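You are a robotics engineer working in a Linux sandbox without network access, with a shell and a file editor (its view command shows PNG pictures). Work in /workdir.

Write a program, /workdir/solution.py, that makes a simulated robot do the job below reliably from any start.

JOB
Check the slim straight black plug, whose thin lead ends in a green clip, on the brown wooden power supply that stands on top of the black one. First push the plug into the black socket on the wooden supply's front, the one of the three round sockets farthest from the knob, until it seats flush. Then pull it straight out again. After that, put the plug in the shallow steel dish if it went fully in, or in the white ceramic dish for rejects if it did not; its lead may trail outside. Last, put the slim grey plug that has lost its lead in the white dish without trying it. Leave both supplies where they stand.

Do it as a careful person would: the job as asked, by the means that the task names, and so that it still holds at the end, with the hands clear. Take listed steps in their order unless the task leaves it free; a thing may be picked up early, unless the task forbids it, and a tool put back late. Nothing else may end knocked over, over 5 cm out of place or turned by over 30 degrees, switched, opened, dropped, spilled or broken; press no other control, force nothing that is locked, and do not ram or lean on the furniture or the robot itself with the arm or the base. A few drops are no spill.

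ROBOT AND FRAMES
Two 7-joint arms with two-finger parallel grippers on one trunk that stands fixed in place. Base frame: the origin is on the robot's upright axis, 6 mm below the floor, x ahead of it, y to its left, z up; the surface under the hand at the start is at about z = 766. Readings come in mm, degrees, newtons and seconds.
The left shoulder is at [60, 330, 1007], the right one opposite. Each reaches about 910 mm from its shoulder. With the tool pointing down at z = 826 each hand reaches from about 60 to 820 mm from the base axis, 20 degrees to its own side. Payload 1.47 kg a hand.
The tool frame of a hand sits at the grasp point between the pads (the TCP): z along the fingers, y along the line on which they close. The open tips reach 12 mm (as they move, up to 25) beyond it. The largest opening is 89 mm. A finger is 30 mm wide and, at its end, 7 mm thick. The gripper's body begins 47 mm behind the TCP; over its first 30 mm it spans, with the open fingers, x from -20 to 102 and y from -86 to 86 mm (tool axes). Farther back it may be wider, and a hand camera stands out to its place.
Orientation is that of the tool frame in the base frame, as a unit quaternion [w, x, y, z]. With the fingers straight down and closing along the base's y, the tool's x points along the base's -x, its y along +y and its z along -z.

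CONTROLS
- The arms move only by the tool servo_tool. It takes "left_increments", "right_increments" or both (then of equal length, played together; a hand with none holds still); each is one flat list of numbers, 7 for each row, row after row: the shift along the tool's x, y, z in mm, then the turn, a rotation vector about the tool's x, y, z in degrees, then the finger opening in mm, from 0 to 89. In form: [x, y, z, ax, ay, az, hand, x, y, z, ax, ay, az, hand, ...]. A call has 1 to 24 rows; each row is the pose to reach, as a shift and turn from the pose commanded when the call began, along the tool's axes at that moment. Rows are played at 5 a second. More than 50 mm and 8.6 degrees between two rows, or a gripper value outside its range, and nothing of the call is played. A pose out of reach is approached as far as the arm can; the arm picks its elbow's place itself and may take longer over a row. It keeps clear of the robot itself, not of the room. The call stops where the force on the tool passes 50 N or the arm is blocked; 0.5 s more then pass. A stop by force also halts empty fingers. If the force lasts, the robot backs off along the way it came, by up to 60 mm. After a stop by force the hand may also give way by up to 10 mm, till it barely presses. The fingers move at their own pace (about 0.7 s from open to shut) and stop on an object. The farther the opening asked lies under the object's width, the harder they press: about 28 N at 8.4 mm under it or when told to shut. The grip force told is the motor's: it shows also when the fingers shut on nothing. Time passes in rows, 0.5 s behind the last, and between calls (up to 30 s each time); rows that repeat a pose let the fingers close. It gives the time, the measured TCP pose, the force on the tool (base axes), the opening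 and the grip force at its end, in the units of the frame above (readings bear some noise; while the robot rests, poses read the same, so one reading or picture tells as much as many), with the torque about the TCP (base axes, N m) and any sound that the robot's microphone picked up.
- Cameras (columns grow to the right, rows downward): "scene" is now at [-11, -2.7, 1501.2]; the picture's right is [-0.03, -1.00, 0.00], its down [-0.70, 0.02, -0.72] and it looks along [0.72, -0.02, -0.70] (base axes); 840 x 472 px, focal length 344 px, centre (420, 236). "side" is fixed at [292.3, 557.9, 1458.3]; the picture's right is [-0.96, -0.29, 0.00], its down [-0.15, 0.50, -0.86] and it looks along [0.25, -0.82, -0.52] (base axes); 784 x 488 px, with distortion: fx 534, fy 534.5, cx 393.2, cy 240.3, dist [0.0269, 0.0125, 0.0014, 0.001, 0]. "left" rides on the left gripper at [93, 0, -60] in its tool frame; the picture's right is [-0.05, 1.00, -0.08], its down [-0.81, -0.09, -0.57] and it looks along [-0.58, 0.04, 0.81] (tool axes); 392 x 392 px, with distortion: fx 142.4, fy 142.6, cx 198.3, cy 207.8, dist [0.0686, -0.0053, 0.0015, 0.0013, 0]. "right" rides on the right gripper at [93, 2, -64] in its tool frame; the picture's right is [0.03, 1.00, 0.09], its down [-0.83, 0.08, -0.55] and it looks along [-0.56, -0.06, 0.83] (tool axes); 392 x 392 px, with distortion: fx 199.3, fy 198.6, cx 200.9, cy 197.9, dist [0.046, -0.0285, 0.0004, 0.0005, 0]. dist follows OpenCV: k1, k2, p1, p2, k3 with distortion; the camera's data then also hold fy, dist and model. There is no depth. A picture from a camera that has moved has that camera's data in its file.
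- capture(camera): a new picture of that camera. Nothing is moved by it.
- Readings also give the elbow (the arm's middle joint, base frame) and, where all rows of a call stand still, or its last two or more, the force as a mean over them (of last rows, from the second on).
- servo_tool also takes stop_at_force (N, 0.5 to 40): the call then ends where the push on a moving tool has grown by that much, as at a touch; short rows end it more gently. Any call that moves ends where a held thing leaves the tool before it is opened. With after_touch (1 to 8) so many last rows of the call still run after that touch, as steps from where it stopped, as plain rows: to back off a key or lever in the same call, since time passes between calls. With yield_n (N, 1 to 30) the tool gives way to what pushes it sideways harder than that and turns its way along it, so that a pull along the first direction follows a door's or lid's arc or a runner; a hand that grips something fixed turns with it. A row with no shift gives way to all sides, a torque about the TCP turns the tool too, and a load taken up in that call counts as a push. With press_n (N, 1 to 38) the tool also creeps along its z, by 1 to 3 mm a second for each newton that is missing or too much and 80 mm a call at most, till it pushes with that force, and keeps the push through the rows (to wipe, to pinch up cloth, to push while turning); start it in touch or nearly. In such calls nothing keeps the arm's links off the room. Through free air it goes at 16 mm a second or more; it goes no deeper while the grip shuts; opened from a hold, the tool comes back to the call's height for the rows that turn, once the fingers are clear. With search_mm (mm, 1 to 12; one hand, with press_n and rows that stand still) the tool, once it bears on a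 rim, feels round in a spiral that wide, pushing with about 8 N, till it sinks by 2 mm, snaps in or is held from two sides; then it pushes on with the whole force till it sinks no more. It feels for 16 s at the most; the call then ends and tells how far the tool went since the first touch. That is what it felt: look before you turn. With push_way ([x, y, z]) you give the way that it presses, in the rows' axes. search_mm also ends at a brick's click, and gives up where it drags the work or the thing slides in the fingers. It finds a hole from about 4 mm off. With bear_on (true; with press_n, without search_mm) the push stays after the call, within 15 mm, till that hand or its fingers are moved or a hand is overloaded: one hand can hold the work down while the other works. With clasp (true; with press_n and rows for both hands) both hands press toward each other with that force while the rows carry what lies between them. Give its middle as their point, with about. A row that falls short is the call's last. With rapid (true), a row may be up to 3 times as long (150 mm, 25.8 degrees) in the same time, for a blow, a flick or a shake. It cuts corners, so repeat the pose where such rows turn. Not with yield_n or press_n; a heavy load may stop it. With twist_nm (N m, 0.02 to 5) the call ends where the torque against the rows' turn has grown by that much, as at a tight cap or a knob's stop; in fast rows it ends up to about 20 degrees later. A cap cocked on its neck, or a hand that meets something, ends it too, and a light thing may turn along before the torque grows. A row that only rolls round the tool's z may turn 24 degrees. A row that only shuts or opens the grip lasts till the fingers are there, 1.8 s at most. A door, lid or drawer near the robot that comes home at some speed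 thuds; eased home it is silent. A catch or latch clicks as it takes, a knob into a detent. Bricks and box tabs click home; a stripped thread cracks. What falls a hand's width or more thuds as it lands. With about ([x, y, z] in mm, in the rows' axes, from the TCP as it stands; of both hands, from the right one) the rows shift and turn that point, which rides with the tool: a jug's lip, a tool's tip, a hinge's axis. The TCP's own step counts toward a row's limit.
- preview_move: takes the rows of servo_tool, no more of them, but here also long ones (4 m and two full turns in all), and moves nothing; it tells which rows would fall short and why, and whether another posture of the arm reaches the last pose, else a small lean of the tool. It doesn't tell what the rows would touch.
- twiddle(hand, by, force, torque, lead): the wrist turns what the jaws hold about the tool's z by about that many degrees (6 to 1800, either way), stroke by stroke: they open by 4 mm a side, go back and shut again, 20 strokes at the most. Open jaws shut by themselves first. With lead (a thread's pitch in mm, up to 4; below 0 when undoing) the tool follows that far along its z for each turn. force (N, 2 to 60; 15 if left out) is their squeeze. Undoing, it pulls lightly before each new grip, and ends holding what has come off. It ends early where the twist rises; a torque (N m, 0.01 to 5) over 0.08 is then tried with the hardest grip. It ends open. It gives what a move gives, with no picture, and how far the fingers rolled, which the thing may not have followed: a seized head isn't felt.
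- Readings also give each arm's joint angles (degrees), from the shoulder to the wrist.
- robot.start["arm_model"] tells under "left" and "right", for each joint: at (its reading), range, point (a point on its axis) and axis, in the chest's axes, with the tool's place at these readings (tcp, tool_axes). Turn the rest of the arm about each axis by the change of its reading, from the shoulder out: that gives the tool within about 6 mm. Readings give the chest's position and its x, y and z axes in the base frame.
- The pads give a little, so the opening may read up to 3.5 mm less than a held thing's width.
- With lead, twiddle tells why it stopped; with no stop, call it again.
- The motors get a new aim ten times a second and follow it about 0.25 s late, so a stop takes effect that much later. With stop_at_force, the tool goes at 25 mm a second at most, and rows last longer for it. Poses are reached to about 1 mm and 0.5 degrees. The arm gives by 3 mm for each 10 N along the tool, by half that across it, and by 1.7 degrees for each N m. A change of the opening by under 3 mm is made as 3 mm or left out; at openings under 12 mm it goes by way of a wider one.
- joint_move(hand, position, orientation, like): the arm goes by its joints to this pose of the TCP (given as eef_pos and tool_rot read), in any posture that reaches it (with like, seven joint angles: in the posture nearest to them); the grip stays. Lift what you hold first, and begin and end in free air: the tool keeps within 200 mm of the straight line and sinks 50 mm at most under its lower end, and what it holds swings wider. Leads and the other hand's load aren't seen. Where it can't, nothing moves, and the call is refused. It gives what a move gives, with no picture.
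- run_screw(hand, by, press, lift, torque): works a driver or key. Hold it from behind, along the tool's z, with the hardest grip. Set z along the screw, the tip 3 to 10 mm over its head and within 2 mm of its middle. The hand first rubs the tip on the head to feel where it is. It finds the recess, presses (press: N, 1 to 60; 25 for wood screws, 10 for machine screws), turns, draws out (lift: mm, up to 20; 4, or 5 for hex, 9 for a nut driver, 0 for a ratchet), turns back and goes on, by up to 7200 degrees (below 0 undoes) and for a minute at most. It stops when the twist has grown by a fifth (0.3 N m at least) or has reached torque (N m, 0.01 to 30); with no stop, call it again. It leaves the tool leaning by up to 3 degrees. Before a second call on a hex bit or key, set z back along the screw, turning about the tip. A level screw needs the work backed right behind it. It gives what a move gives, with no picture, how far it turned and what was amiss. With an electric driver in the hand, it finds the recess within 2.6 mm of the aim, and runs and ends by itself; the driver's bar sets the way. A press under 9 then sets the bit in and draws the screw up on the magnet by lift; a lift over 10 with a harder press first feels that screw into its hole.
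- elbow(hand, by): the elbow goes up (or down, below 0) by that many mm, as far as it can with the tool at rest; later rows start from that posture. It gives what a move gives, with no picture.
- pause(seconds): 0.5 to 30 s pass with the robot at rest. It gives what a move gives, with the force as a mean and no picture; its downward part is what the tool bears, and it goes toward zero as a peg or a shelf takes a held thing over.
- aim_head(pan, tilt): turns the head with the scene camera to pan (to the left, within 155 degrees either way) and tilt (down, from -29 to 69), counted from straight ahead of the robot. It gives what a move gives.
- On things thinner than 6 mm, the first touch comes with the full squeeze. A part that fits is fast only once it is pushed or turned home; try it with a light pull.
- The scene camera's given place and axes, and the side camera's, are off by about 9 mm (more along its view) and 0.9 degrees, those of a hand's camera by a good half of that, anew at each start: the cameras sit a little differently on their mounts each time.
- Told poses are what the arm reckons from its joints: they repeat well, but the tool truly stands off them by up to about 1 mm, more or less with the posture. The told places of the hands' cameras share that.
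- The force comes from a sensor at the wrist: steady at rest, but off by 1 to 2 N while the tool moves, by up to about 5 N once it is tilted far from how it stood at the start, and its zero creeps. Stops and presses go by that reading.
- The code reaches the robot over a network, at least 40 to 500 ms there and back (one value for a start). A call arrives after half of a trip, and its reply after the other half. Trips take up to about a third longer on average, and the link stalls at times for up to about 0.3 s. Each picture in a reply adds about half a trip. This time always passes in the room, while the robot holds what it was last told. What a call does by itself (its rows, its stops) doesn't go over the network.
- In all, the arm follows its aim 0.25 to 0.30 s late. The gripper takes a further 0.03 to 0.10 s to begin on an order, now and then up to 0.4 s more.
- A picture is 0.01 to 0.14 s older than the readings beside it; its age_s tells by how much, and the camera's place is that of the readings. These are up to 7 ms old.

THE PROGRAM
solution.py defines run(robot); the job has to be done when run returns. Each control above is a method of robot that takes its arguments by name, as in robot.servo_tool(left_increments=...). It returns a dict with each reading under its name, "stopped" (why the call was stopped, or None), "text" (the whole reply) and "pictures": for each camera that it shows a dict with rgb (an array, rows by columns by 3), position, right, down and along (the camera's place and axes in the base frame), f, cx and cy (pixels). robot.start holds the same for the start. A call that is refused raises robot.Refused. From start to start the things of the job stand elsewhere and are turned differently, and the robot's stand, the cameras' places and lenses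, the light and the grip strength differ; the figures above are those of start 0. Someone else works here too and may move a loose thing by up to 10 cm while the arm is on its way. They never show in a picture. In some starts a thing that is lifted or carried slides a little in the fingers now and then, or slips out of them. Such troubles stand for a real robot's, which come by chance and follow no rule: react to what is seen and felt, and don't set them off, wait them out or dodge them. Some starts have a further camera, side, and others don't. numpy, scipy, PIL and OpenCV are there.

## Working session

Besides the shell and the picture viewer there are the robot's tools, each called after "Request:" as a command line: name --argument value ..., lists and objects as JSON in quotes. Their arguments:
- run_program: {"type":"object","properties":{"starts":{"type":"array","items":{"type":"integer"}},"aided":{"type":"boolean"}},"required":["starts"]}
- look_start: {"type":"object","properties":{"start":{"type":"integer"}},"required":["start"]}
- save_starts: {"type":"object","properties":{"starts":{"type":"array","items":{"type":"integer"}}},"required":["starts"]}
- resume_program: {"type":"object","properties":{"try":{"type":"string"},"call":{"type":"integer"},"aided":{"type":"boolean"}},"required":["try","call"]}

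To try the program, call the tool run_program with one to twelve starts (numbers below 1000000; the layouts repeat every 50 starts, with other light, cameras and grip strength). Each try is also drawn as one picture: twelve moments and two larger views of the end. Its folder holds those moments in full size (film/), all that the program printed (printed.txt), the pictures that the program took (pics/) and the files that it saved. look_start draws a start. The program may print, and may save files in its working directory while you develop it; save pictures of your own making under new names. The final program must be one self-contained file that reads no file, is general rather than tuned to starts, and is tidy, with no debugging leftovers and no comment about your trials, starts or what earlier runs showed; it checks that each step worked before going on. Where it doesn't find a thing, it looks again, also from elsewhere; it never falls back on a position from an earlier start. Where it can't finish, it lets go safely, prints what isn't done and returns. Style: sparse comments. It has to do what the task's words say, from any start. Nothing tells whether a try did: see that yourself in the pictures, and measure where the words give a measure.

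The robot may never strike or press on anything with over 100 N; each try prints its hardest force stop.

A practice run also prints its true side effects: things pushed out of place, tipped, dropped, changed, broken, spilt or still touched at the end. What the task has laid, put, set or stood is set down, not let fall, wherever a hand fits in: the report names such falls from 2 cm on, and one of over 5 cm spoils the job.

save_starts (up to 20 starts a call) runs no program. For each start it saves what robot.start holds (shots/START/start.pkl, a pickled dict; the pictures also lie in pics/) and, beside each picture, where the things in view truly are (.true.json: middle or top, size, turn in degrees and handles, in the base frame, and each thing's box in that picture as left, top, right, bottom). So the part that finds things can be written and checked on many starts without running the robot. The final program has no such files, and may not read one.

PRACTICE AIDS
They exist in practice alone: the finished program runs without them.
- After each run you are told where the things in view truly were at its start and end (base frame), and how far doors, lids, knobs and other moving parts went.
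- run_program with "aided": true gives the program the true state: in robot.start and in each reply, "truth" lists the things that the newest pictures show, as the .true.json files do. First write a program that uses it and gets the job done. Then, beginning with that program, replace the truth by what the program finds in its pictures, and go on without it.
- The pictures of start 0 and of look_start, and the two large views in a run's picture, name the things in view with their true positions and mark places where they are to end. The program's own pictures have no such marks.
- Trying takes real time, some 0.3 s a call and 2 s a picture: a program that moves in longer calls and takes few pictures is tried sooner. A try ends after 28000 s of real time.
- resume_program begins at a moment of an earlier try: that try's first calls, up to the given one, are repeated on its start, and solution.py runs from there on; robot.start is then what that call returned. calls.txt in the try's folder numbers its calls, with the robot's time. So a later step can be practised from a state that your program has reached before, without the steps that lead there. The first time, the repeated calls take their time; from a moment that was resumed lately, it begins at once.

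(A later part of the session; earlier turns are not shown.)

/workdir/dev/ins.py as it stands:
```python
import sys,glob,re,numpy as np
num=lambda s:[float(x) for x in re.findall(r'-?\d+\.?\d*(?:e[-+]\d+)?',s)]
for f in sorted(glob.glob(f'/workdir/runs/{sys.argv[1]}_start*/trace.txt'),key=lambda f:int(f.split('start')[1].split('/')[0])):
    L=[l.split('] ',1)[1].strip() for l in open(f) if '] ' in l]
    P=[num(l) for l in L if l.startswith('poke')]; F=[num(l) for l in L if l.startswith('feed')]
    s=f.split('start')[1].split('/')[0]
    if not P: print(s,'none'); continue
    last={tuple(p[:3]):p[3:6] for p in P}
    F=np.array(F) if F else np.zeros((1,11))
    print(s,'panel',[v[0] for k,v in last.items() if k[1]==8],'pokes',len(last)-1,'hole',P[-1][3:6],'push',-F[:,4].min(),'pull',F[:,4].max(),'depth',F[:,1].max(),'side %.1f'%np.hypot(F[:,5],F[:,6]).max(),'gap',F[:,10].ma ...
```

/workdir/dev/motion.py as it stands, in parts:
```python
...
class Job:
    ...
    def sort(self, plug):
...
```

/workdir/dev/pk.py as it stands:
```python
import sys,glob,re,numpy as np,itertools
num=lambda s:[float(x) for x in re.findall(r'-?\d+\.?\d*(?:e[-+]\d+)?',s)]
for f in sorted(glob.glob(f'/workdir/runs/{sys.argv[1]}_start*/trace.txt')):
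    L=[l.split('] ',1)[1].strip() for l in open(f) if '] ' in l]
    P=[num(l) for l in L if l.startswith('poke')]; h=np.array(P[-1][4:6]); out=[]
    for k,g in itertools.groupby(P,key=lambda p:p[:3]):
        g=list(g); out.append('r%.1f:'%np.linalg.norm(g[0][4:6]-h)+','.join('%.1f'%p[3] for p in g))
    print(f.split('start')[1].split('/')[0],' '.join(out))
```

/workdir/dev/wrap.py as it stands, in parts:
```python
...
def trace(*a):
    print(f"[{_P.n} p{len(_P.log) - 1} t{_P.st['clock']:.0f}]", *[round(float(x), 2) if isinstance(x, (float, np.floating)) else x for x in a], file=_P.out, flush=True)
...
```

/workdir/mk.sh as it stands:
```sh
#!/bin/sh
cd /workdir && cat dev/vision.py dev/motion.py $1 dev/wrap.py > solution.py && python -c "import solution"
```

View /tmp/a.png

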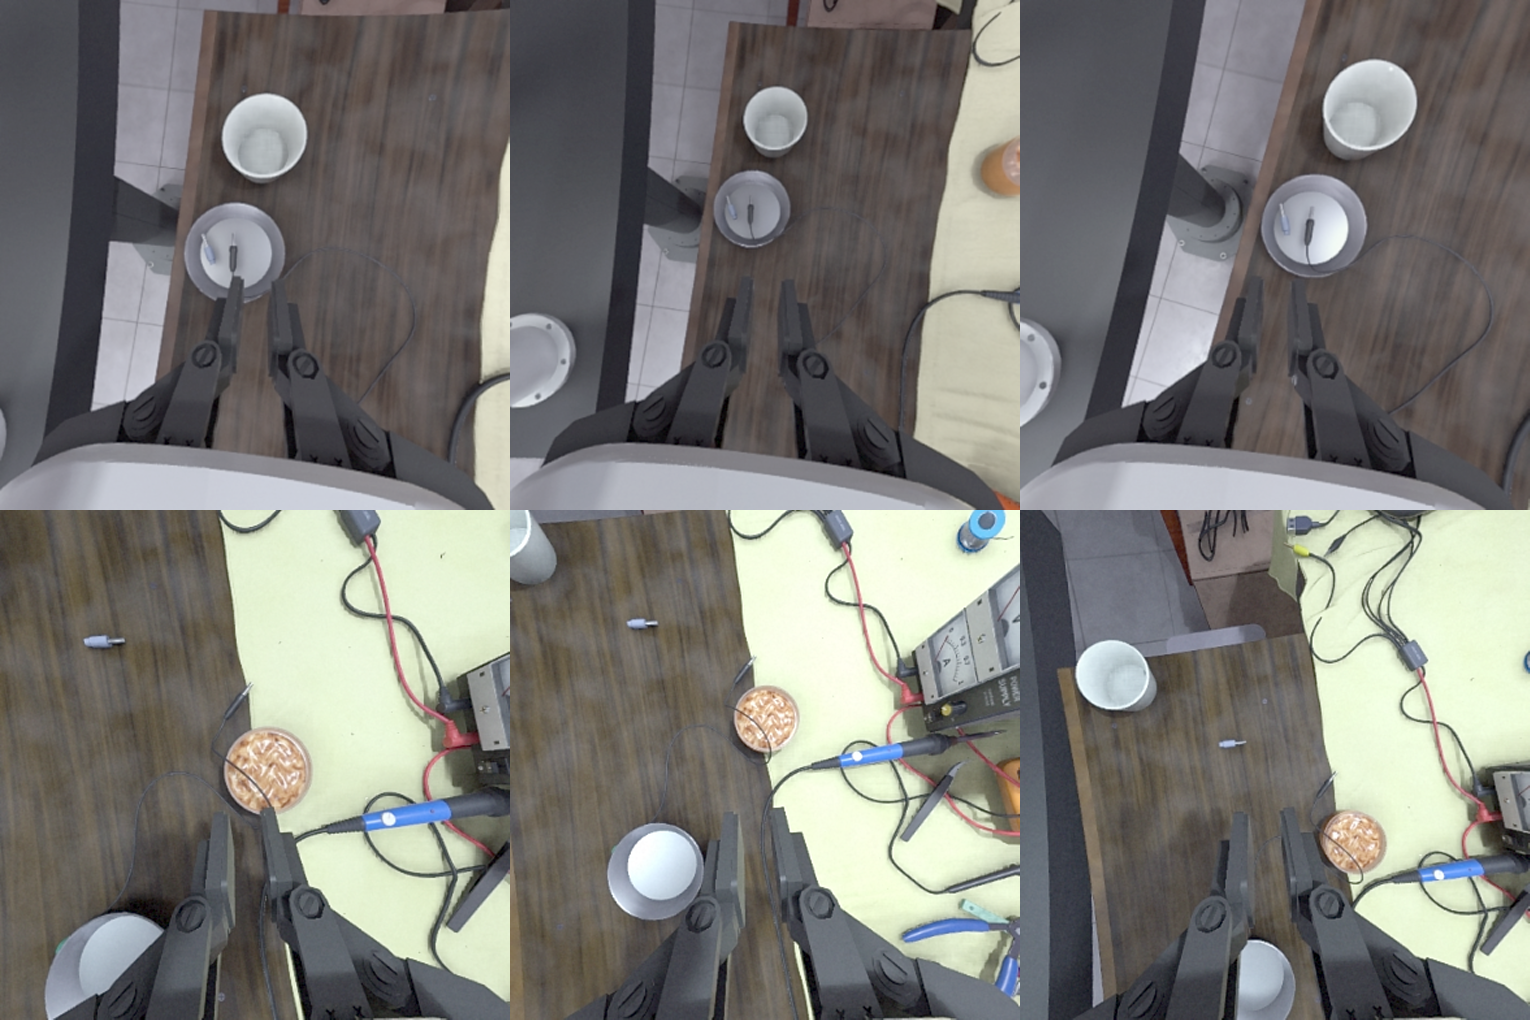

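```bash
cd /workdir && ./mk.sh && echo built
```

```text
built
```

Request:
run_program --starts '[112,113,114,115,116,117,118,119,156,157,158,159]'

```text
start 112: the program ran to its end; ended at 225 s after 141 calls; force stops 0; side effects: none; picture: runs/027_start112/film.png
truly, at the start (base frame, mm): straight black plug middle [566.0, -36.0, 766.0], turned 1.0 degrees; wooden power supply middle [901.0, -76.0, 935.0], turned -92.0 degrees; steel parts dish middle [369.0, 126.0, 771.0], turned 60.0 degrees; straight grey plug middle [495.0, 39.0, 765.0], turned -73.0 degrees; white solvent dish middle [593.0, 56.0, 778.0], turned 171.0 degrees
truly, at the end (base frame, mm): straight black plug middle [369.0, 126.0, 770.0], turned 5.0 degrees; wooden power supply middle [901.0, -76.0, 935.0], turned -92.0 degrees; steel parts dish middle [369.0, 126.0, 771.0], turned 60.0 degrees; straight grey plug middle [596.0, 57.0, 769.0], turned 0.0 degrees; white solvent dish middle [594.0, 56.0, 778.0], turned 172.0 degrees; wooden supply switch middle [809.0, -114.0, 950.0], turned to -12.0 degrees (shut -12.0, open 12.0); flux tub middle [718.0, 24.0, 778.0], turned -101.0 degrees; wooden supply knob middle [806.0, -116.0, 922.0], turned to -135.0 degrees (shut -135.0, open 135.0); thin green-clip lead middle [462.0, -49.0, 766.0]; iron temperature wheel middle [721.0, -131.0, 780.0], turned to 25.0 degrees (shut -125.0, open 125.0); red supply lead middle [766.0, 28.0, 766.0]; black supply lead middle [762.0, 51.0, 765.0]; voltage knob middle [806.0, -101.0, 812.0], turned to -135.0 degrees (shut -135.0, open 135.0); angled black plug middle [804.0, -38.0, 774.0], turned -89.0 degrees; angled red plug middle [804.0, -68.0, 774.0], turned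 -89.0 degrees; soldering iron middle [782.0, -131.0, 773.0], turned 2.0 degrees
truly, parts that move: wooden supply switch turns from -12 (shut) to 12 (open) degrees: -12 at the start, -12 to -12 on the way, -12 at the end; wooden supply knob turns from -135 (shut) to 135 (open) degrees: -135 at the start, -135 to -135 on the way, -135 at the end; voltage knob turns from -135 (shut) to 135 (open) degrees: -135 at the start, -135 to -135 on the way, -135 at the end; iron temperature wheel turns from -125 (shut) to 125 (open) degrees: 25 at the start, 25 to 25 on the way, 25 at the end; dc supply switch turns from -12 (shut) to 12 (open) degrees: -12 at the start, -12 to -12 on the way, -12 at the end; nipper handle turns from 0 (shut) to 30 (open) degrees: 29.8 at the start, 29.8 to 29.8 on the way, 29.8 at the end; tweezer leaf turns from 0 (shut) to 3 (open) degrees: 3.2 at the start, 3.2 to 3.2 on the way, 3.2 at the end; multimeter power button slides from 0 (shut) to 2 (open) mm: -0 at the start, -0 to -0 on the way, -0 at the end
The black plug went fully in.
Done.

start 113: the program ran to its end; ended at 213 s after 137 calls; force stops 0; side effects: none; picture: runs/027_start113/film.png
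truly, at the start (base frame, mm): straight black plug middle [498.0, -69.0, 761.0], turned 0.0 degrees; wooden power supply middle [828.0, -116.0, 930.0], turned -91.0 degrees; steel parts dish middle [342.0, -38.0, 766.0], turned -116.0 degrees; straight grey plug middle [433.0, 28.0, 761.0], turned -81.0 degrees; white solvent dish middle [448.0, 116.0, 774.0], turned 169.0 degrees
truly, at the end (base frame, mm): straight black plug middle [340.0, -38.0, 765.0], turned 13.0 degrees; wooden power supply middle [829.0, -116.0, 930.0], turned -91.0 degrees; steel parts dish middle [342.0, -37.0, 766.0], turned -116.0 degrees; straight grey plug middle [451.0, 116.0, 764.0], turned 3.0 degrees; white solvent dish middle [448.0, 116.0, 774.0], turned 169.0 degrees; thin green-clip lead middle [448.0, -131.0, 761.0]; test pin lead middle [602.0, 161.0, 758.0]; flux tub middle [638.0, -52.0, 773.0], turned -95.0 degrees; yellow test pin middle [563.0, 259.0, 760.0], turned 149.0 degrees; lead junction block middle [684.0, 99.0, 762.0], turned 112.0 degrees; black supply lead middle [696.0, 14.0, 761.0]; red supply lead middle [699.0, -10.0, 762.0]; black crocodile clip middle [612.0, 254.0, 761.0], turned -146.0 degrees; usb test socket middle [576.0, 285.0, 760.0], turned 173.0 degrees; usb test lead middle [667.0, 230.0, 767.0]; wooden supply switch middle [737.0, -155.0, 945.0], turned to -12.0 degrees (shut -12.0, open 12.0)
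truly, parts that move: wooden supply switch turns from -12 (shut) to 12 (open) degrees: -12 at the start, -12 to -12 on the way, -12 at the end; wooden supply knob turns from -135 (shut) to 135 (open) degrees: -135 at the start, -135 to -135 on the way, -135 at the end; voltage knob turns from -135 (shut) to 135 (open) degrees: -135 at the start, -135 to -135 on the way, -135 at the end; dc supply switch turns from -12 (shut) to 12 (open) degrees: -12 at the start, -12 to -12 on the way, -12 at the end; iron temperature wheel turns from -125 (shut) to 125 (open) degrees: 25 at the start, 25 to 25 on the way, 25 at the end; nipper handle turns from 0 (shut) to 30 (open) degrees: 29.8 at the start, 29.8 to 29.8 on the way, 29.8 at the end; tweezer leaf turns from 0 (shut) to 3 (open) degrees: 3.2 at the start, 3.2 to 3.2 on the way, 3.2 at the end
The black plug went fully in.
Done.

start 114: the program ran to its end; ended at 233 s after 152 calls; force stops 0; side effects: none; picture: runs/027_start114/film.png
truly, at the start (base frame, mm): straight black plug middle [474.0, -17.0, 772.0], turned 0.0 degrees; wooden power supply middle [807.0, -64.0, 941.0], turned -93.0 degrees; steel parts dish middle [285.0, -63.0, 777.0], turned 37.0 degrees; straight grey plug middle [404.0, 76.0, 771.0], turned -88.0 degrees; white solvent dish middle [365.0, 147.0, 784.0], turned -96.0 degrees
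truly, at the end (base frame, mm): straight black plug middle [283.0, -64.0, 776.0], turned 22.0 degrees; wooden power supply middle [810.0, -65.0, 941.0], turned -93.0 degrees; steel parts dish middle [285.0, -63.0, 777.0], turned 37.0 degrees; straight grey plug middle [367.0, 148.0, 775.0], turned 3.0 degrees; white solvent dish middle [365.0, 147.0, 784.0], turned -96.0 degrees; thin green-clip lead middle [408.0, -98.0, 772.0]; flux tub middle [544.0, -39.0, 784.0], turned -51.0 degrees; test pin lead middle [577.0, 213.0, 769.0]; yellow test pin middle [537.0, 311.0, 771.0], turned 149.0 degrees; lead junction block middle [659.0, 151.0, 773.0], turned 112.0 degrees; green test clip middle [388.0, -217.0, 772.0], turned -143.0 degrees; black supply lead middle [672.0, 66.0, 771.0]; red supply lead middle [675.0, 43.0, 772.0]; usb test socket middle [550.0, 337.0, 771.0], turned 173.0 degrees; black crocodile clip middle [586.0, 306.0, 771.0], turned -146.0 degrees; iron temperature wheel middle [627.0, -115.0, 786.0], turned to 25.0 degrees (shut -125.0, open 125.0)
truly, parts that move: wooden supply knob turns from -135 (shut) to 135 (open) degrees: -135 at the start, -135 to -135 on the way, -135 at the end; voltage knob turns from -135 (shut) to 135 (open) degrees: -135 at the start, -135 to -135 on the way, -135 at the end; wooden supply switch turns from -12 (shut) to 12 (open) degrees: -12 at the start, -12 to -12 on the way, -12 at the end; iron temperature wheel turns from -125 (shut) to 125 (open) degrees: 25 at the start, 25 to 25 on the way, 25 at the end; dc supply switch turns from -12 (shut) to 12 (open) degrees: -12 at the start, -12 to -12 on the way, -12 at the end; tweezer leaf turns from 0 (shut) to 3 (open) degrees: 3.2 at the start, 3.2 to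 3.2 on the way, 3.2 at the end; nipper handle turns from 0 (shut) to 30 (open) degrees: 29.8 at the start, 29.8 to 29.8 on the way, 29.8 at the end; multimeter dial turns from -150 (shut) to 150 (open) degrees: -60 at the start, -60 to -60 on the way, -60 at the end
The black plug went fully in.
Done.

start 115: the program ran to its end; ended at 235 s after 141 calls; force stops 0; side effects: none; picture: runs/027_start115/film.png
truly, at the start (base frame, mm): straight black plug middle [536.0, -33.0, 769.0], turned 3.0 degrees; wooden power supply middle [872.0, -62.0, 939.0], turned -90.0 degrees; steel parts dish middle [451.0, -169.0, 775.0], turned -29.0 degrees; straight grey plug middle [462.0, 46.0, 769.0], turned -107.0 degrees; white solvent dish middle [329.0, -50.0, 782.0], turned -25.0 degrees
truly, at the end (base frame, mm): straight black plug middle [450.0, -170.0, 774.0], turned 3.0 degrees; wooden power supply middle [872.0, -62.0, 939.0], turned -90.0 degrees; steel parts dish middle [451.0, -169.0, 775.0], turned -29.0 degrees; straight grey plug middle [327.0, -49.0, 773.0], turned 10.0 degrees; white solvent dish middle [329.0, -50.0, 782.0], turned -25.0 degrees; green test clip middle [466.0, -247.0, 770.0], turned -129.0 degrees; thin green-clip lead middle [532.0, -209.0, 773.0]; flux tub middle [604.0, -2.0, 781.0], turned -47.0 degrees; transistor heat sink middle [390.0, -453.0, 768.0], turned -33.0 degrees; iron temperature wheel middle [694.0, -123.0, 784.0], turned to 25.0 degrees (shut -125.0, open 125.0); wooden supply switch middle [781.0, -103.0, 954.0], turned to -12.0 degrees (shut -12.0, open 12.0); wooden supply knob middle [779.0, -105.0, 926.0], turned to -135.0 degrees (shut -135.0, open 135.0)
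truly, parts that move: wooden supply switch turns from -12 (shut) to 12 (open) degrees: -12 at the start, -12 to -12 on the way, -12 at the end; wooden supply knob turns from -135 (shut) to 135 (open) degrees: -135 at the start, -135 to -135 on the way, -135 at the end; iron temperature wheel turns from -125 (shut) to 125 (open) degrees: 25 at the start, 25 to 25 on the way, 25 at the end; voltage knob turns from -135 (shut) to 135 (open) degrees: -135 at the start, -135 to -135 on the way, -135 at the end; dc supply switch turns from -12 (shut) to 12 (open) degrees: -12 at the start, -12 to -12 on the way, -12 at the end; nipper handle turns from 0 (shut) to 30 (open) degrees: 29.8 at the start, 29.8 to 29.8 on the way, 29.8 at the end; tweezer leaf turns from 0 (shut) to 3 (open) degrees: 3.2 at the start, 3.2 to 3.2 on the way, 3.2 at the end
The black plug went fully in.
Done.

start 116: the program ran to its end; ended at 270 s after 155 calls; force stops 0; side effects: none; picture: runs/027_start116/film.png
truly, at the start (base frame, mm): straight black plug middle [564.0, -72.0, 757.0], turned -2.0 degrees; wooden power supply middle [896.0, -129.0, 927.0], turned -95.0 degrees; steel parts dish middle [423.0, -72.0, 763.0], turned 152.0 degrees; straight grey plug middle [503.0, 22.0, 757.0], turned -85.0 degrees; white solvent dish middle [384.0, 115.0, 770.0], turned 86.0 degrees
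truly, at the end (base frame, mm): straight black plug middle [421.0, -72.0, 762.0], turned 6.0 degrees; wooden power supply middle [896.0, -129.0, 927.0], turned -95.0 degrees; steel parts dish middle [427.0, -71.0, 763.0], turned 152.0 degrees; straight grey plug middle [384.0, 116.0, 761.0], turned 0.0 degrees; white solvent dish middle [384.0, 115.0, 770.0], turned 86.0 degrees; thin green-clip lead middle [522.0, -142.0, 759.0]; flux tub middle [629.0, -107.0, 769.0], turned -64.0 degrees; test pin lead middle [674.0, 155.0, 755.0]; yellow test pin middle [638.0, 254.0, 757.0], turned 147.0 degrees; green test clip middle [469.0, -271.0, 758.0], turned -144.0 degrees; usb test socket middle [651.0, 280.0, 757.0], turned 171.0 degrees; black crocodile clip middle [686.0, 248.0, 757.0], turned -148.0 degrees; lead junction block middle [754.0, 91.0, 759.0], turned 110.0 degrees; black supply lead middle [764.0, 6.0, 757.0]; red supply lead middle [767.0, -18.0, 758.0]; iron temperature wheel middle [714.0, -174.0, 772.0], turned to 25.0 degrees (shut -125.0, open 125.0)
truly, parts that move: wooden supply switch turns from -12 (shut) to 12 (open) degrees: -12 at the start, -12 to -12 on the way, -12 at the end; wooden supply knob turns from -135 (shut) to 135 (open) degrees: -135 at the start, -135 to -135 on the way, -135 at the end; iron temperature wheel turns from -125 (shut) to 125 (open) degrees: 25 at the start, 25 to 25 on the way, 25 at the end; voltage knob turns from -135 (shut) to 135 (open) degrees: -135 at the start, -135 to -135 on the way, -135 at the end; dc supply switch turns from -12 (shut) to 12 (open) degrees: -12 at the start, -12 to -12 on the way, -12 at the end; nipper handle turns from 0 (shut) to 30 (open) degrees: 29.8 at the start, 29.8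 to 29.8 on the way, 29.8 at the end
The black plug went fully in.
Done.

start 117: the program ran to its end; ended at 227 s after 147 calls; force stops 0; side effects: none; picture: runs/027_start117/film.png
truly, at the start (base frame, mm): straight black plug middle [547.0, -80.0, 759.0], turned -1.0 degrees; wooden power supply middle [877.0, -129.0, 928.0], turned -91.0 degrees; steel parts dish middle [453.0, -124.0, 764.0], turned -27.0 degrees; straight grey plug middle [496.0, 5.0, 758.0], turned -87.0 degrees; white solvent dish middle [383.0, 31.0, 771.0], turned 111.0 degrees
truly, at the end (base frame, mm): straight black plug middle [450.0, -124.0, 763.0], turned 6.0 degrees; wooden power supply middle [877.0, -129.0, 928.0], turned -91.0 degrees; steel parts dish middle [453.0, -124.0, 764.0], turned -27.0 degrees; straight grey plug middle [381.0, 32.0, 762.0], turned 0.0 degrees; white solvent dish middle [384.0, 31.0, 771.0], turned 111.0 degrees; thin green-clip lead middle [527.0, -177.0, 759.0]; green test clip middle [454.0, -288.0, 759.0], turned -143.0 degrees; flux tub middle [672.0, -58.0, 770.0], turned -80.0 degrees; test pin lead middle [652.0, 149.0, 756.0]; iron temperature wheel middle [699.0, -179.0, 773.0], turned to 25.0 degrees (shut -125.0, open 125.0); black supply lead middle [746.0, 1.0, 758.0]; yellow test pin middle [614.0, 247.0, 758.0], turned 148.0 degrees; red supply lead middle [749.0, -22.0, 759.0]; wooden supply switch middle [785.0, -168.0, 943.0], turned to -12.0 degrees (shut -12.0, open 12.0); wooden supply knob middle [783.0, -170.0, 915.0], turned to -135.0 degrees (shut -135.0, open 135.0); lead junction block middle [734.0, 87.0, 760.0], turned 111.0 degrees
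truly, parts that move: wooden supply switch turns from -12 (shut) to 12 (open) degrees: -12 at the start, -12 to -12 on the way, -12 at the end; wooden supply knob turns from -135 (shut) to 135 (open) degrees: -135 at the start, -135 to -135 on the way, -135 at the end; iron temperature wheel turns from -125 (shut) to 125 (open) degrees: 25 at the start, 25 to 25 on the way, 25 at the end; voltage knob turns from -135 (shut) to 135 (open) degrees: -135 at the start, -135 to -135 on the way, -135 at the end; dc supply switch turns from -12 (shut) to 12 (open) degrees: -12 at the start, -12 to -12 on the way, -12 at the end; nipper handle turns from 0 (shut) to 30 (open) degrees: 29.8 at the start, 29.8 to 29.8 on the way, 29.8 at the end; tweezer leaf turns from 0 (shut) to 3 (open) degrees: 3.2 at the start, 3.2 to 3.2 on the way, 3.2 at the end
The black plug went fully in.
Done.

start 118: the program ran to its end; ended at 244 s after 140 calls; force stops 0; side effects: none; picture: runs/027_start118/film.png
truly, at the start (base frame, mm): straight black plug middle [479.0, 0.0, 759.0], turned 2.0 degrees; wooden power supply middle [814.0, -33.0, 928.0], turned -91.0 degrees; steel parts dish middle [449.0, -198.0, 764.0], turned -78.0 degrees; straight grey plug middle [426.0, 78.0, 758.0], turned -79.0 degrees; white solvent dish middle [294.0, 13.0, 772.0], turned 163.0 degrees
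truly, at the end (base frame, mm): straight black plug middle [449.0, -197.0, 763.0], turned 6.0 degrees; wooden power supply middle [815.0, -33.0, 928.0], turned -91.0 degrees; steel parts dish middle [450.0, -198.0, 764.0], turned -78.0 degrees; straight grey plug middle [290.0, 12.0, 762.0], turned 17.0 degrees; white solvent dish middle [294.0, 13.0, 772.0], turned 163.0 degrees; green test clip middle [392.0, -200.0, 759.0], turned -129.0 degrees; thin green-clip lead middle [474.0, -204.0, 760.0]; iron temperature wheel middle [636.0, -91.0, 773.0], turned to 25.0 degrees (shut -125.0, open 125.0); flux tub middle [640.0, 8.0, 771.0], turned -137.0 degrees; wooden supply switch middle [723.0, -72.0, 943.0], turned to -12.0 degrees (shut -12.0, open 12.0); wooden supply knob middle [721.0, -75.0, 915.0], turned to -135.0 degrees (shut -135.0, open 135.0); soldering iron middle [696.0, -90.0, 767.0], turned 3.0 degrees; red supply lead middle [677.0, 69.0, 759.0]; voltage knob middle [720.0, -59.0, 805.0], turned to -135.0 degrees (shut -135.0, open 135.0); test pin lead middle [572.0, 235.0, 756.0]; black supply lead middle [673.0, 92.0, 758.0]
truly, parts that move: wooden supply switch turns from -12 (shut) to 12 (open) degrees: -12 at the start, -12 to -12 on the way, -12 at the end; wooden supply knob turns from -135 (shut) to 135 (open) degrees: -135 at the start, -135 to -135 on the way, -135 at the end; iron temperature wheel turns from -125 (shut) to 125 (open) degrees: 25 at the start, 25 to 25 on the way, 25 at the end; voltage knob turns from -135 (shut) to 135 (open) degrees: -135 at the start, -135 to -135 on the way, -135 at the end; dc supply switch turns from -12 (shut) to 12 (open) degrees: -12 at the start, -12 to -12 on the way, -12 at the end;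 tweezer leaf turns from 0 (shut) to 3 (open) degrees: 3.2 at the start, 3.2 to 3.2 on the way, 3.2 at the end; nipper handle turns from 0 (shut) to 30 (open) degrees: 29.8 at the start, 29.8 to 29.8 on the way, 29.8 at the end
The black plug went fully in.
Done.

start 119: the program ran to its end; ended at 239 s after 137 calls; force stops 0; side effects: none; picture: runs/027_start119/film.png
truly, at the start (base frame, mm): straight black plug middle [535.0, -150.0, 768.0], turned -7.0 degrees; wooden power supply middle [861.0, -235.0, 937.0], turned -100.0 degrees; steel parts dish middle [417.0, -398.0, 773.0], turned 174.0 degrees; straight grey plug middle [493.0, -61.0, 768.0], turned -109.0 degrees; white solvent dish middle [423.0, -38.0, 781.0], turned 77.0 degrees
truly, at the end (base frame, mm): straight black plug middle [414.0, -398.0, 773.0], turned 7.0 degrees; wooden power supply middle [861.0, -235.0, 937.0], turned -100.0 degrees; steel parts dish middle [417.0, -398.0, 773.0], turned 174.0 degrees; straight grey plug middle [424.0, -36.0, 772.0], turned 0.0 degrees; white solvent dish middle [425.0, -38.0, 781.0], turned 77.0 degrees; green test clip middle [419.0, -335.0, 769.0], turned -146.0 degrees; flux tub middle [666.0, -144.0, 780.0], turned -64.0 degrees; iron temperature wheel middle [676.0, -265.0, 782.0], turned to 25.0 degrees (shut -125.0, open 125.0); test pin lead middle [663.0, 67.0, 766.0]; thin green-clip lead middle [477.0, -394.0, 771.0]; wooden supply switch middle [764.0, -259.0, 953.0], turned to -12.0 degrees (shut -12.0, open 12.0); wooden supply knob middle [762.0, -261.0, 924.0], turned to -135.0 degrees (shut -135.0, open 135.0); red supply lead middle [741.0, -113.0, 769.0]; black supply lead middle [741.0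, -90.0, 768.0]; lead junction block middle [738.0, -4.0, 770.0], turned 105.0 degrees; angled black plug middle [770.0, -184.0, 777.0], turned -97.0 degrees
truly, parts that move: wooden supply switch turns from -12 (shut) to 12 (open) degrees: -12 at the start, -12 to -12 on the way, -12 at the end; wooden supply knob turns from -135 (shut) to 135 (open) degrees: -135 at the start, -135 to -135 on the way, -135 at the end; voltage knob turns from -135 (shut) to 135 (open) degrees: -135 at the start, -135 to -135 on the way, -135 at the end; iron temperature wheel turns from -125 (shut) to 125 (open) degrees: 25 at the start, 25 to 25 on the way, 25 at the end; dc supply switch turns from -12 (shut) to 12 (open) degrees: -12 at the start, -12 to -12 on the way, -12 at the end; tweezer leaf turns from 0 (shut) to 3 (open) degrees: 3.2 at the start, 3.2 to 3.2 on the way, 3.2 at the end; nipper handle turns from 0 (shut) to 30 (open) degrees: 29.8 at the start, 29.8 to 29.8 on the way, 29.8 at the end; multimeter power button slides from 0 (shut) to 2 (open) mm: -0 at the start, -0 to -0 on the way, -0 at the end
The black plug went fully in.
Done.

start 156: the program ran to its end; ended at 238 s after 135 calls; force stops 0; side effects: none; picture: runs/027_start156/film.png
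truly, at the start (base frame, mm): straight black plug middle [518.0, -4.0, 763.0], turned 4.0 degrees; wooden power supply middle [855.0, -30.0, 932.0], turned -89.0 degrees; steel parts dish middle [351.0, -183.0, 768.0], turned -115.0 degrees; straight grey plug middle [460.0, 91.0, 763.0], turned -88.0 degrees; white solvent dish middle [353.0, 91.0, 776.0], turned 88.0 degrees
truly, at the end (base frame, mm): straight black plug middle [349.0, -183.0, 767.0], turned 33.0 degrees; wooden power supply middle [855.0, -30.0, 932.0], turned -90.0 degrees; steel parts dish middle [351.0, -183.0, 768.0], turned -115.0 degrees; straight grey plug middle [350.0, 92.0, 767.0], turned 5.0 degrees; white solvent dish middle [353.0, 91.0, 776.0], turned 88.0 degrees; green test clip middle [449.0, -207.0, 763.0], turned -137.0 degrees; flux tub middle [625.0, 32.0, 775.0], turned -118.0 degrees; thin green-clip lead middle [462.0, -227.0, 775.0]; test pin lead middle [607.0, 233.0, 760.0]; iron temperature wheel middle [678.0, -92.0, 777.0], turned to 25.0 degrees (shut -125.0, open 125.0); wooden supply switch middle [765.0, -71.0, 947.0], turned to -12.0 degrees (shut -12.0, open 12.0); black supply lead middle [711.0, 92.0, 763.0]; red supply lead middle [716.0, 69.0, 764.0]; wooden supply knob middle [762.0, -73.0, 919.0], turned to -135.0 degrees (shut -135.0, open 135.0); yellow test pin middle [562.0, 328.0, 762.0], turned 153.0 degrees; lead junction block middle [693.0, 176.0, 765.0], turned 116.0 degrees
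truly, parts that move: wooden supply switch turns from -12 (shut) to 12 (open) degrees: -12 at the start, -12 to -12 on the way, -12 at the end; wooden supply knob turns from -135 (shut) to 135 (open) degrees: -135 at the start, -135 to -135 on the way, -135 at the end; voltage knob turns from -135 (shut) to 135 (open) degrees: -135 at the start, -135 to -135 on the way, -135 at the end; dc supply switch turns from -12 (shut) to 12 (open) degrees: -12 at the start, -12 to -12 on the way, -12 at the end; iron temperature wheel turns from -125 (shut) to 125 (open) degrees: 25 at the start, 25 to 25 on the way, 25 at the end; tweezer leaf turns from 0 (shut) to 3 (open) degrees: 3.2 at the start, 3.2 to 3.2 on the way, 3.2 at the end; nipper handle turns from 0 (shut) to 30 (open) degrees: 29.8 at the start, 29.8 to 29.8 on the way, 29.8 at the end; multimeter power button slides from 0 (shut) to 2 (open) mm: -0 at the start, -0 to -0 on the way, -0 at the end
The black plug went fully in.
Done.

start 157: the program ran to its end; ended at 249 s after 145 calls; force stops 0; side effects: none; picture: runs/027_start157/film.png
truly, at the start (base frame, mm): straight black plug middle [561.0, -79.0, 766.0], turned -4.0 degrees; wooden power supply middle [890.0, -149.0, 935.0], turned -97.0 degrees; steel parts dish middle [373.0, -99.0, 771.0], turned -167.0 degrees; straight grey plug middle [511.0, 1.0, 765.0], turned -100.0 degrees; white solvent dish middle [396.0, 9.0, 778.0], turned -106.0 degrees
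truly, at the end (base frame, mm): straight black plug middle [375.0, -99.0, 770.0], turned 5.0 degrees; wooden power supply middle [890.0, -148.0, 935.0], turned -96.0 degrees; steel parts dish middle [373.0, -99.0, 771.0], turned -167.0 degrees; straight grey plug middle [400.0, 10.0, 769.0], turned 0.0 degrees; white solvent dish middle [399.0, 9.0, 778.0], turned -106.0 degrees; thin green-clip lead middle [485.0, -151.0, 766.0]; green test clip middle [460.0, -277.0, 766.0], turned -147.0 degrees; flux tub middle [692.0, -32.0, 777.0], turned -137.0 degrees; iron temperature wheel middle [707.0, -187.0, 780.0], turned to 25.0 degrees (shut -125.0, open 125.0); test pin lead middle [679.0, 143.0, 763.0]; wooden supply switch middle [796.0, -179.0, 950.0], turned to -12.0 degrees (shut -12.0, open 12.0); wooden supply knob middle [793.0, -181.0, 922.0], turned to -135.0 degrees (shut -135.0, open 135.0); red supply lead middle [766.0, -33.0, 766.0]; black supply lead middle [764.0, -10.0, 765.0]; lead junction block middle [757.0, 76.0, 767.0], turned 108.0 degrees; soldering iron middle [767.0, -193.0, 773.0], turned -4.0 degrees
truly, parts that move: wooden supply switch turns from -12 (shut) to 12 (open) degrees: -12 at the start, -12 to -12 on the way, -12 at the end; wooden supply knob turns from -135 (shut) to 135 (open) degrees: -135 at the start, -135 to -135 on the way, -135 at the end; iron temperature wheel turns from -125 (shut) to 125 (open) degrees: 25 at the start, 25 to 25 on the way, 25 at the end; voltage knob turns from -135 (shut) to 135 (open) degrees: -135 at the start, -135 to -135 on the way, -135 at the end; dc supply switch turns from -12 (shut) to 12 (open) degrees: -12 at the start, -12 to -12 on the way, -12 at the end; nipper handle turns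 from 0 (shut) to 30 (open) degrees: 29.8 at the start, 29.8 to 29.8 on the way, 29.8 at the end
The black plug went fully in.
Done.

start 158: the program ran to its end; ended at 228 s after 148 calls; force stops 0; side effects: none; picture: runs/027_start158/film.png
truly, at the start (base frame, mm): straight black plug middle [528.0, -53.0, 759.0], turned 6.0 degrees; wooden power supply middle [862.0, -64.0, 928.0], turned -84.0 degrees; steel parts dish middle [342.0, -263.0, 764.0], turned -165.0 degrees; straight grey plug middle [455.0, 14.0, 758.0], turned -73.0 degrees; white solvent dish middle [318.0, 7.0, 772.0], turned 22.0 degrees
truly, at the end (base frame, mm): straight black plug middle [336.0, -260.0, 763.0], turned 9.0 degrees; wooden power supply middle [862.0, -64.0, 928.0], turned -84.0 degrees; steel parts dish middle [342.0, -263.0, 764.0], turned -165.0 degrees; straight grey plug middle [319.0, 7.0, 762.0], turned 12.0 degrees; white solvent dish middle [320.0, 7.0, 772.0], turned 22.0 degrees; green test clip middle [459.0, -271.0, 759.0], turned -120.0 degrees; thin green-clip lead middle [458.0, -289.0, 764.0]; flux tub middle [642.0, 25.0, 771.0], turned -109.0 degrees; test pin lead middle [607.0, 187.0, 756.0]; wooden supply switch middle [776.0, -113.0, 943.0], turned to -12.0 degrees (shut -12.0, open 12.0)
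truly, parts that move: wooden supply switch turns from -12 (shut) to 12 (open) degrees: -12 at the start, -12 to -12 on the way, -12 at the end; wooden supply knob turns from -135 (shut) to 135 (open) degrees: -135 at the start, -135 to -135 on the way, -135 at the end; voltage knob turns from -135 (shut) to 135 (open) degrees: -135 at the start, -135 to -135 on the way, -135 at the end; iron temperature wheel turns from -125 (shut) to 125 (open) degrees: 25 at the start, 25 to 25 on the way, 25 at the end; dc supply switch turns from -12 (shut) to 12 (open) degrees: -12 at the start, -12 to -12 on the way, -12 at the end; nipper handle turns from 0 (shut) to 30 (open) degrees: 29.8 at the start, 29.8 to 29.8 on the way, 29.8 at the end; tweezer leaf turns from 0 (shut) to 3 (open) degrees: 3.2 at the start, 3.2 to 3.2 on the way, 3.2 at the end
The black plug went fully in.
Done.

start 159: the program ran to its end; ended at 234 s after 142 calls; force stops 0; side effects: none; picture: runs/027_start159/film.png
truly, at the start (base frame, mm): straight black plug middle [474.0, -41.0, 756.0], turned -2.0 degrees; wooden power supply middle [806.0, -99.0, 925.0], turned -95.0 degrees; steel parts dish middle [327.0, -139.0, 761.0], turned -128.0 degrees; straight grey plug middle [426.0, 52.0, 755.0], turned -105.0 degrees; white solvent dish middle [328.0, 60.0, 768.0], turned -66.0 degrees; thin green-clip lead middle [387.0, -184.0, 752.0]
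truly, at the end (base frame, mm): straight black plug middle [319.0, -140.0, 760.0], turned -149.0 degrees; wooden power supply middle [807.0, -99.0, 925.0], turned -95.0 degrees; steel parts dish middle [327.0, -139.0, 761.0], turned -128.0 degrees; straight grey plug middle [330.0, 61.0, 759.0], turned 10.0 degrees; white solvent dish middle [328.0, 60.0, 768.0], turned -66.0 degrees; flux tub middle [544.0, -14.0, 768.0], turned -63.0 degrees; thin green-clip lead middle [412.0, -206.0, 759.0]; green test clip middle [381.0, -241.0, 756.0], turned -141.0 degrees; iron temperature wheel middle [624.0, -144.0, 770.0], turned to 25.0 degrees (shut -125.0, open 125.0); test pin lead middle [585.0, 186.0, 753.0]; wooden supply switch middle [713.0, -131.0, 940.0], turned to -12.0 degrees (shut -12.0, open 12.0); wooden supply knob middle [710.0, -134.0, 912.0], turned to -135.0 degrees (shut -135.0, open 135.0); black supply lead middle [675.0, 36.0, 755.0]; red supply lead middle [677.0, 12.0, 756.0]; lead junction block middle [665.0, 121.0, 757.0], turned 110.0 degrees; yellow test pin middle [549.0, 285.0, 755.0], turned 147.0 degrees
truly, parts that move: wooden supply switch turns from -12 (shut) to 12 (open) degrees: -12 at the start, -12 to -12 on the way, -12 at the end; wooden supply knob turns from -135 (shut) to 135 (open) degrees: -135 at the start, -135 to -135 on the way, -135 at the end; iron temperature wheel turns from -125 (shut) to 125 (open) degrees: 25 at the start, 25 to 25 on the way, 25 at the end; voltage knob turns from -135 (shut) to 135 (open) degrees: -135 at the start, -135 to -135 on the way, -135 at the end; dc supply switch turns from -12 (shut) to 12 (open) degrees: -12 at the start, -12 to -12 on the way, -12 at the end; tweezer leaf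 turns from 0 (shut) to 3 (open) degrees: 3.2 at the start, 3.2 to 3.2 on the way, 3.2 at the end; nipper handle turns from 0 (shut) to 30 (open) degrees: 29.8 at the start, 29.8 to 29.8 on the way, 29.8 at the end
The black plug went fully in.
Done.
```

```bash
cd /workdir && python dev/ins.py 027; python dev/pk.py 027; cat > dev/mg.py <<'EOF'
import sys,glob,re,collections,numpy as np
S=collections.defaultdict(list)
for run in sys.argv[1:]:
  for f in sorted(glob.glob(f'/workdir/runs/{run}_start*/trace.txt')):
    s=f.split('start')[1].split('/')[0]
    for l in open(f):
        l=l.split('] ',1)[-1].strip()
        m=re.match(r'(scene stack|hand stack|mount|front|refit|locate \w+|close \w+|in dish \w+|end cpu).* (-?[\d.]+)$',l)
        if m: S[m[1]].append((float(m[2]),s))
        m=re.match(r'(touch|set down) \[(.*)\]',l)
        if m: S[m[1]].append((float(m[2].split()[2]),s))
        m=re.match(r'(grip) ([\d.]+)',l)
        if m: S[m[1]].append((float(m[2]),s))
for k,v in S.items():
    v.sort(); print(f'{k:14s} n={len(v)} lo',' '.join(f'{a}({b})' for a,b in v[:6]),'med',v[len(v)//2][0],'hi',' '.join(f'{a}({b})' for a,b in v[-3:]))
EOF
python dev/mg.py 024 027
```

```text
112 panel [1.03] pokes 2 hole [10.12, -0.55, 0.08] push 19.1 pull 7.8 depth 11.95 side 5.7 gap 7.2 ['snap', 'pop']
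113 panel [1.74] pokes 1 hole [10.87, 0.62, -0.03] push 17.8 pull 7.3 depth 12.75 side 4.7 gap 7.2 ['snap', 'pop']
114 panel [1.1] pokes 1 hole [10.47, 0.28, -0.03] push 24.4 pull 18.8 depth 15.04 side 5.9 gap 7.1 ['snap', 'pop']
115 panel [0.99] pokes 2 hole [8.02, -1.15, 1.35] push 13.8 pull 12.1 depth 11.92 side 5.3 gap 7.0 ['snap', 'pop']
116 panel [1.07] pokes 5 hole [10.55, -0.7, -0.99] push 17.0 pull 8.1 depth 12.13 side 4.9 gap 7.2 ['snap', 'pop']
117 panel [0.27] pokes 2 hole [9.67, -0.95, 0.72] push 23.9 pull 13.5 depth 12.22 side 5.7 gap 7.2 ['snap', 'pop']
118 panel [1.46] pokes 1 hole [11.05, -0.63, -0.29] push 17.1 pull 5.8 depth 12.78 side 5.6 gap 7.0 ['snap', 'pop']
119 panel [-0.09] pokes 1 hole [9.37, 0.82, -0.13] push 16.5 pull 10.7 depth 10.97 side 4.8 gap 7.1 ['snap', 'pop']
156 panel [0.56] pokes 1 hole [10.08, -0.46, -0.06] push 11.2 pull 5.1 depth 11.7 side 5.0 gap 7.2 ['snap', 'pop']
157 panel [1.04] pokes 1 hole [10.68, 0.26, -0.13] push 23.1 pull 16.4 depth 13.14 side 6.0 gap 7.2 ['snap', 'pop']
158 panel [1.14] pokes 3 hole [10.68, -0.77, -0.23] push 17.3 pull 9.2 depth 12.42 side 6.2 gap 7.0 ['snap', 'pop']
159 panel [0.51] pokes 1 hole [10.1, -0.03, -0.45] push 18.1 pull 13.1 depth 12.29 side 5.1 gap 7.2 ['snap', 'pop']
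112 r9.1:1.0,1.0 r0.8:1.0 r0.7:1.8,10.1
113 r7.9:1.7,1.7 r0.4:6.2,10.9
114 r7.8:1.2,1.1 r0.0:10.5
115 r8.9:0.9,1.0 r2.4:1.4,1.4,1.8 r0.0:8.0
116 r8.4:1.1,1.1 r1.2:1.2 r1.5:1.1 r1.8:0.8 r2.1:1.1 r0.7:2.1,10.6
117 r9.0:0.2,0.3 r1.4:0.3 r0.0:9.7
118 r8.5:1.5,1.5 r0.0:11.1
119 r8.2:-0.1,-0.1 r0.0:9.4
156 r8.1:0.6,0.6 r0.0:10.1
157 r7.3:1.0,1.0 r0.6:3.6,10.7
158 r8.2:1.1,1.1 r1.5:1.1 r1.4:1.3 r0.0:10.7
159 r8.1:0.5,0.5 r0.6:1.1,10.1
scene stack    n=15 lo 0.88(113) 0.88(157) 0.89(101) 0.89(115) 0.89(117) 0.89(159) med 0.9 hi 0.91(116) 0.92(102) 0.92(158)
hand stack     n=15 lo 0.89(115) 0.9(112) 0.91(100) 0.91(101) 0.91(113) 0.91(116) med 0.91 hi 0.92(114) 0.92(117) 0.92(158)
mount          n=15 lo 0.25(119) 0.27(117) 0.27(118) 0.28(158) 0.29(113) 0.29(116) med 0.3 hi 0.34(101) 0.35(112) 0.35(157)
front          n=15 lo 0.64(101) 0.64(115) 0.68(102) 0.68(112) 0.68(113) 0.68(114) med 0.69 hi 0.7(119) 0.7(156) 0.7(158)
locate steel   n=60 lo 0.99(118) 1.0(118) 1.01(118) 1.05(114) 1.06(113) 1.06(117) med 1.09 hi 1.1(159) 1.1(159) 1.1(159)
locate white   n=60 lo 0.99(102) 0.99(102) 1.03(101) 1.03(101) 1.03(102) 1.04(102) med 1.1 hi 1.1(159) 1.1(159) 1.1(159)
locate black   n=15 lo 0.8(112) 0.8(113) 0.8(115) 0.83(117) 0.84(102) 0.84(156) med 0.86 hi 0.87(159) 0.88(100) 0.9(119)
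close black    n=15 lo 0.72(113) 0.72(115) 0.75(112) 0.75(117) 0.77(102) 0.77(157) med 0.79 hi 0.83(159) 0.84(118) 0.85(116)
touch          n=30 lo -1.81(119) -1.44(116) -1.37(116) -1.27(157) -1.09(119) -1.09(157) med -0.2 hi 0.7(100) 0.89(117) 0.97(117)
grip           n=30 lo 7.0(115) 7.0(118) 7.0(158) 7.1(114) 7.1(119) 7.2(100) med 8.3 hi 8.5(114) 8.5(157) 8.6(118)
refit          n=15 lo 0.6(115) 0.6(116) 0.61(101) 0.61(112) 0.62(113) 0.63(100) med 0.65 hi 0.69(114) 0.69(159) 0.71(158)
close steel    n=15 lo 0.89(158) 0.98(118) 1.07(119) 1.09(100) 1.09(115) 1.1(101) med 1.1 hi 1.1(156) 1.1(157) 1.1(159)
set down       n=30 lo -1.91(116) -0.87(157) -0.63(114) -0.36(158) -0.25(119) -0.05(113) med 1.01 hi 1.9(100) 2.0(102) 2.41(117)
in dish black  n=30 lo 1.22(114) 1.22(159) 1.25(116) 1.26(114) 1.27(116) 1.29(117) med 1.38 hi 1.54(100) 1.55(100) 1.57(118)
locate grey    n=15 lo 0.91(112) 0.91(117) 0.91(119) 0.91(159) 0.92(101) 0.92(115) med 0.93 hi 0.94(114) 0.94(157) 0.94(158)
close grey     n=15 lo 0.83(119) 0.86(115) 0.87(156) 0.88(100) 0.89(101) 0.89(117) med 0.9 hi 0.91(116) 0.91(118) 0.92(158)
close white    n=15 lo 0.69(112) 0.7(100) 0.89(115) 0.99(158) 1.1(101) 1.1(102) med 1.1 hi 1.1(156) 1.1(157) 1.1(159)
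in dish grey   n=30 lo 1.41(114) 1.46(114) 1.47(117) 1.51(117) 1.52(156) 1.53(156) med 1.69 hi 1.9(119) 1.98(116) 1.98(116)
end cpu        n=15 lo 17.08(117) 17.22(119) 17.78(100) 17.86(157) 17.94(156) 17.94(159) med 18.3 hi 19.24(102) 19.38(112) 19.49(116)
```

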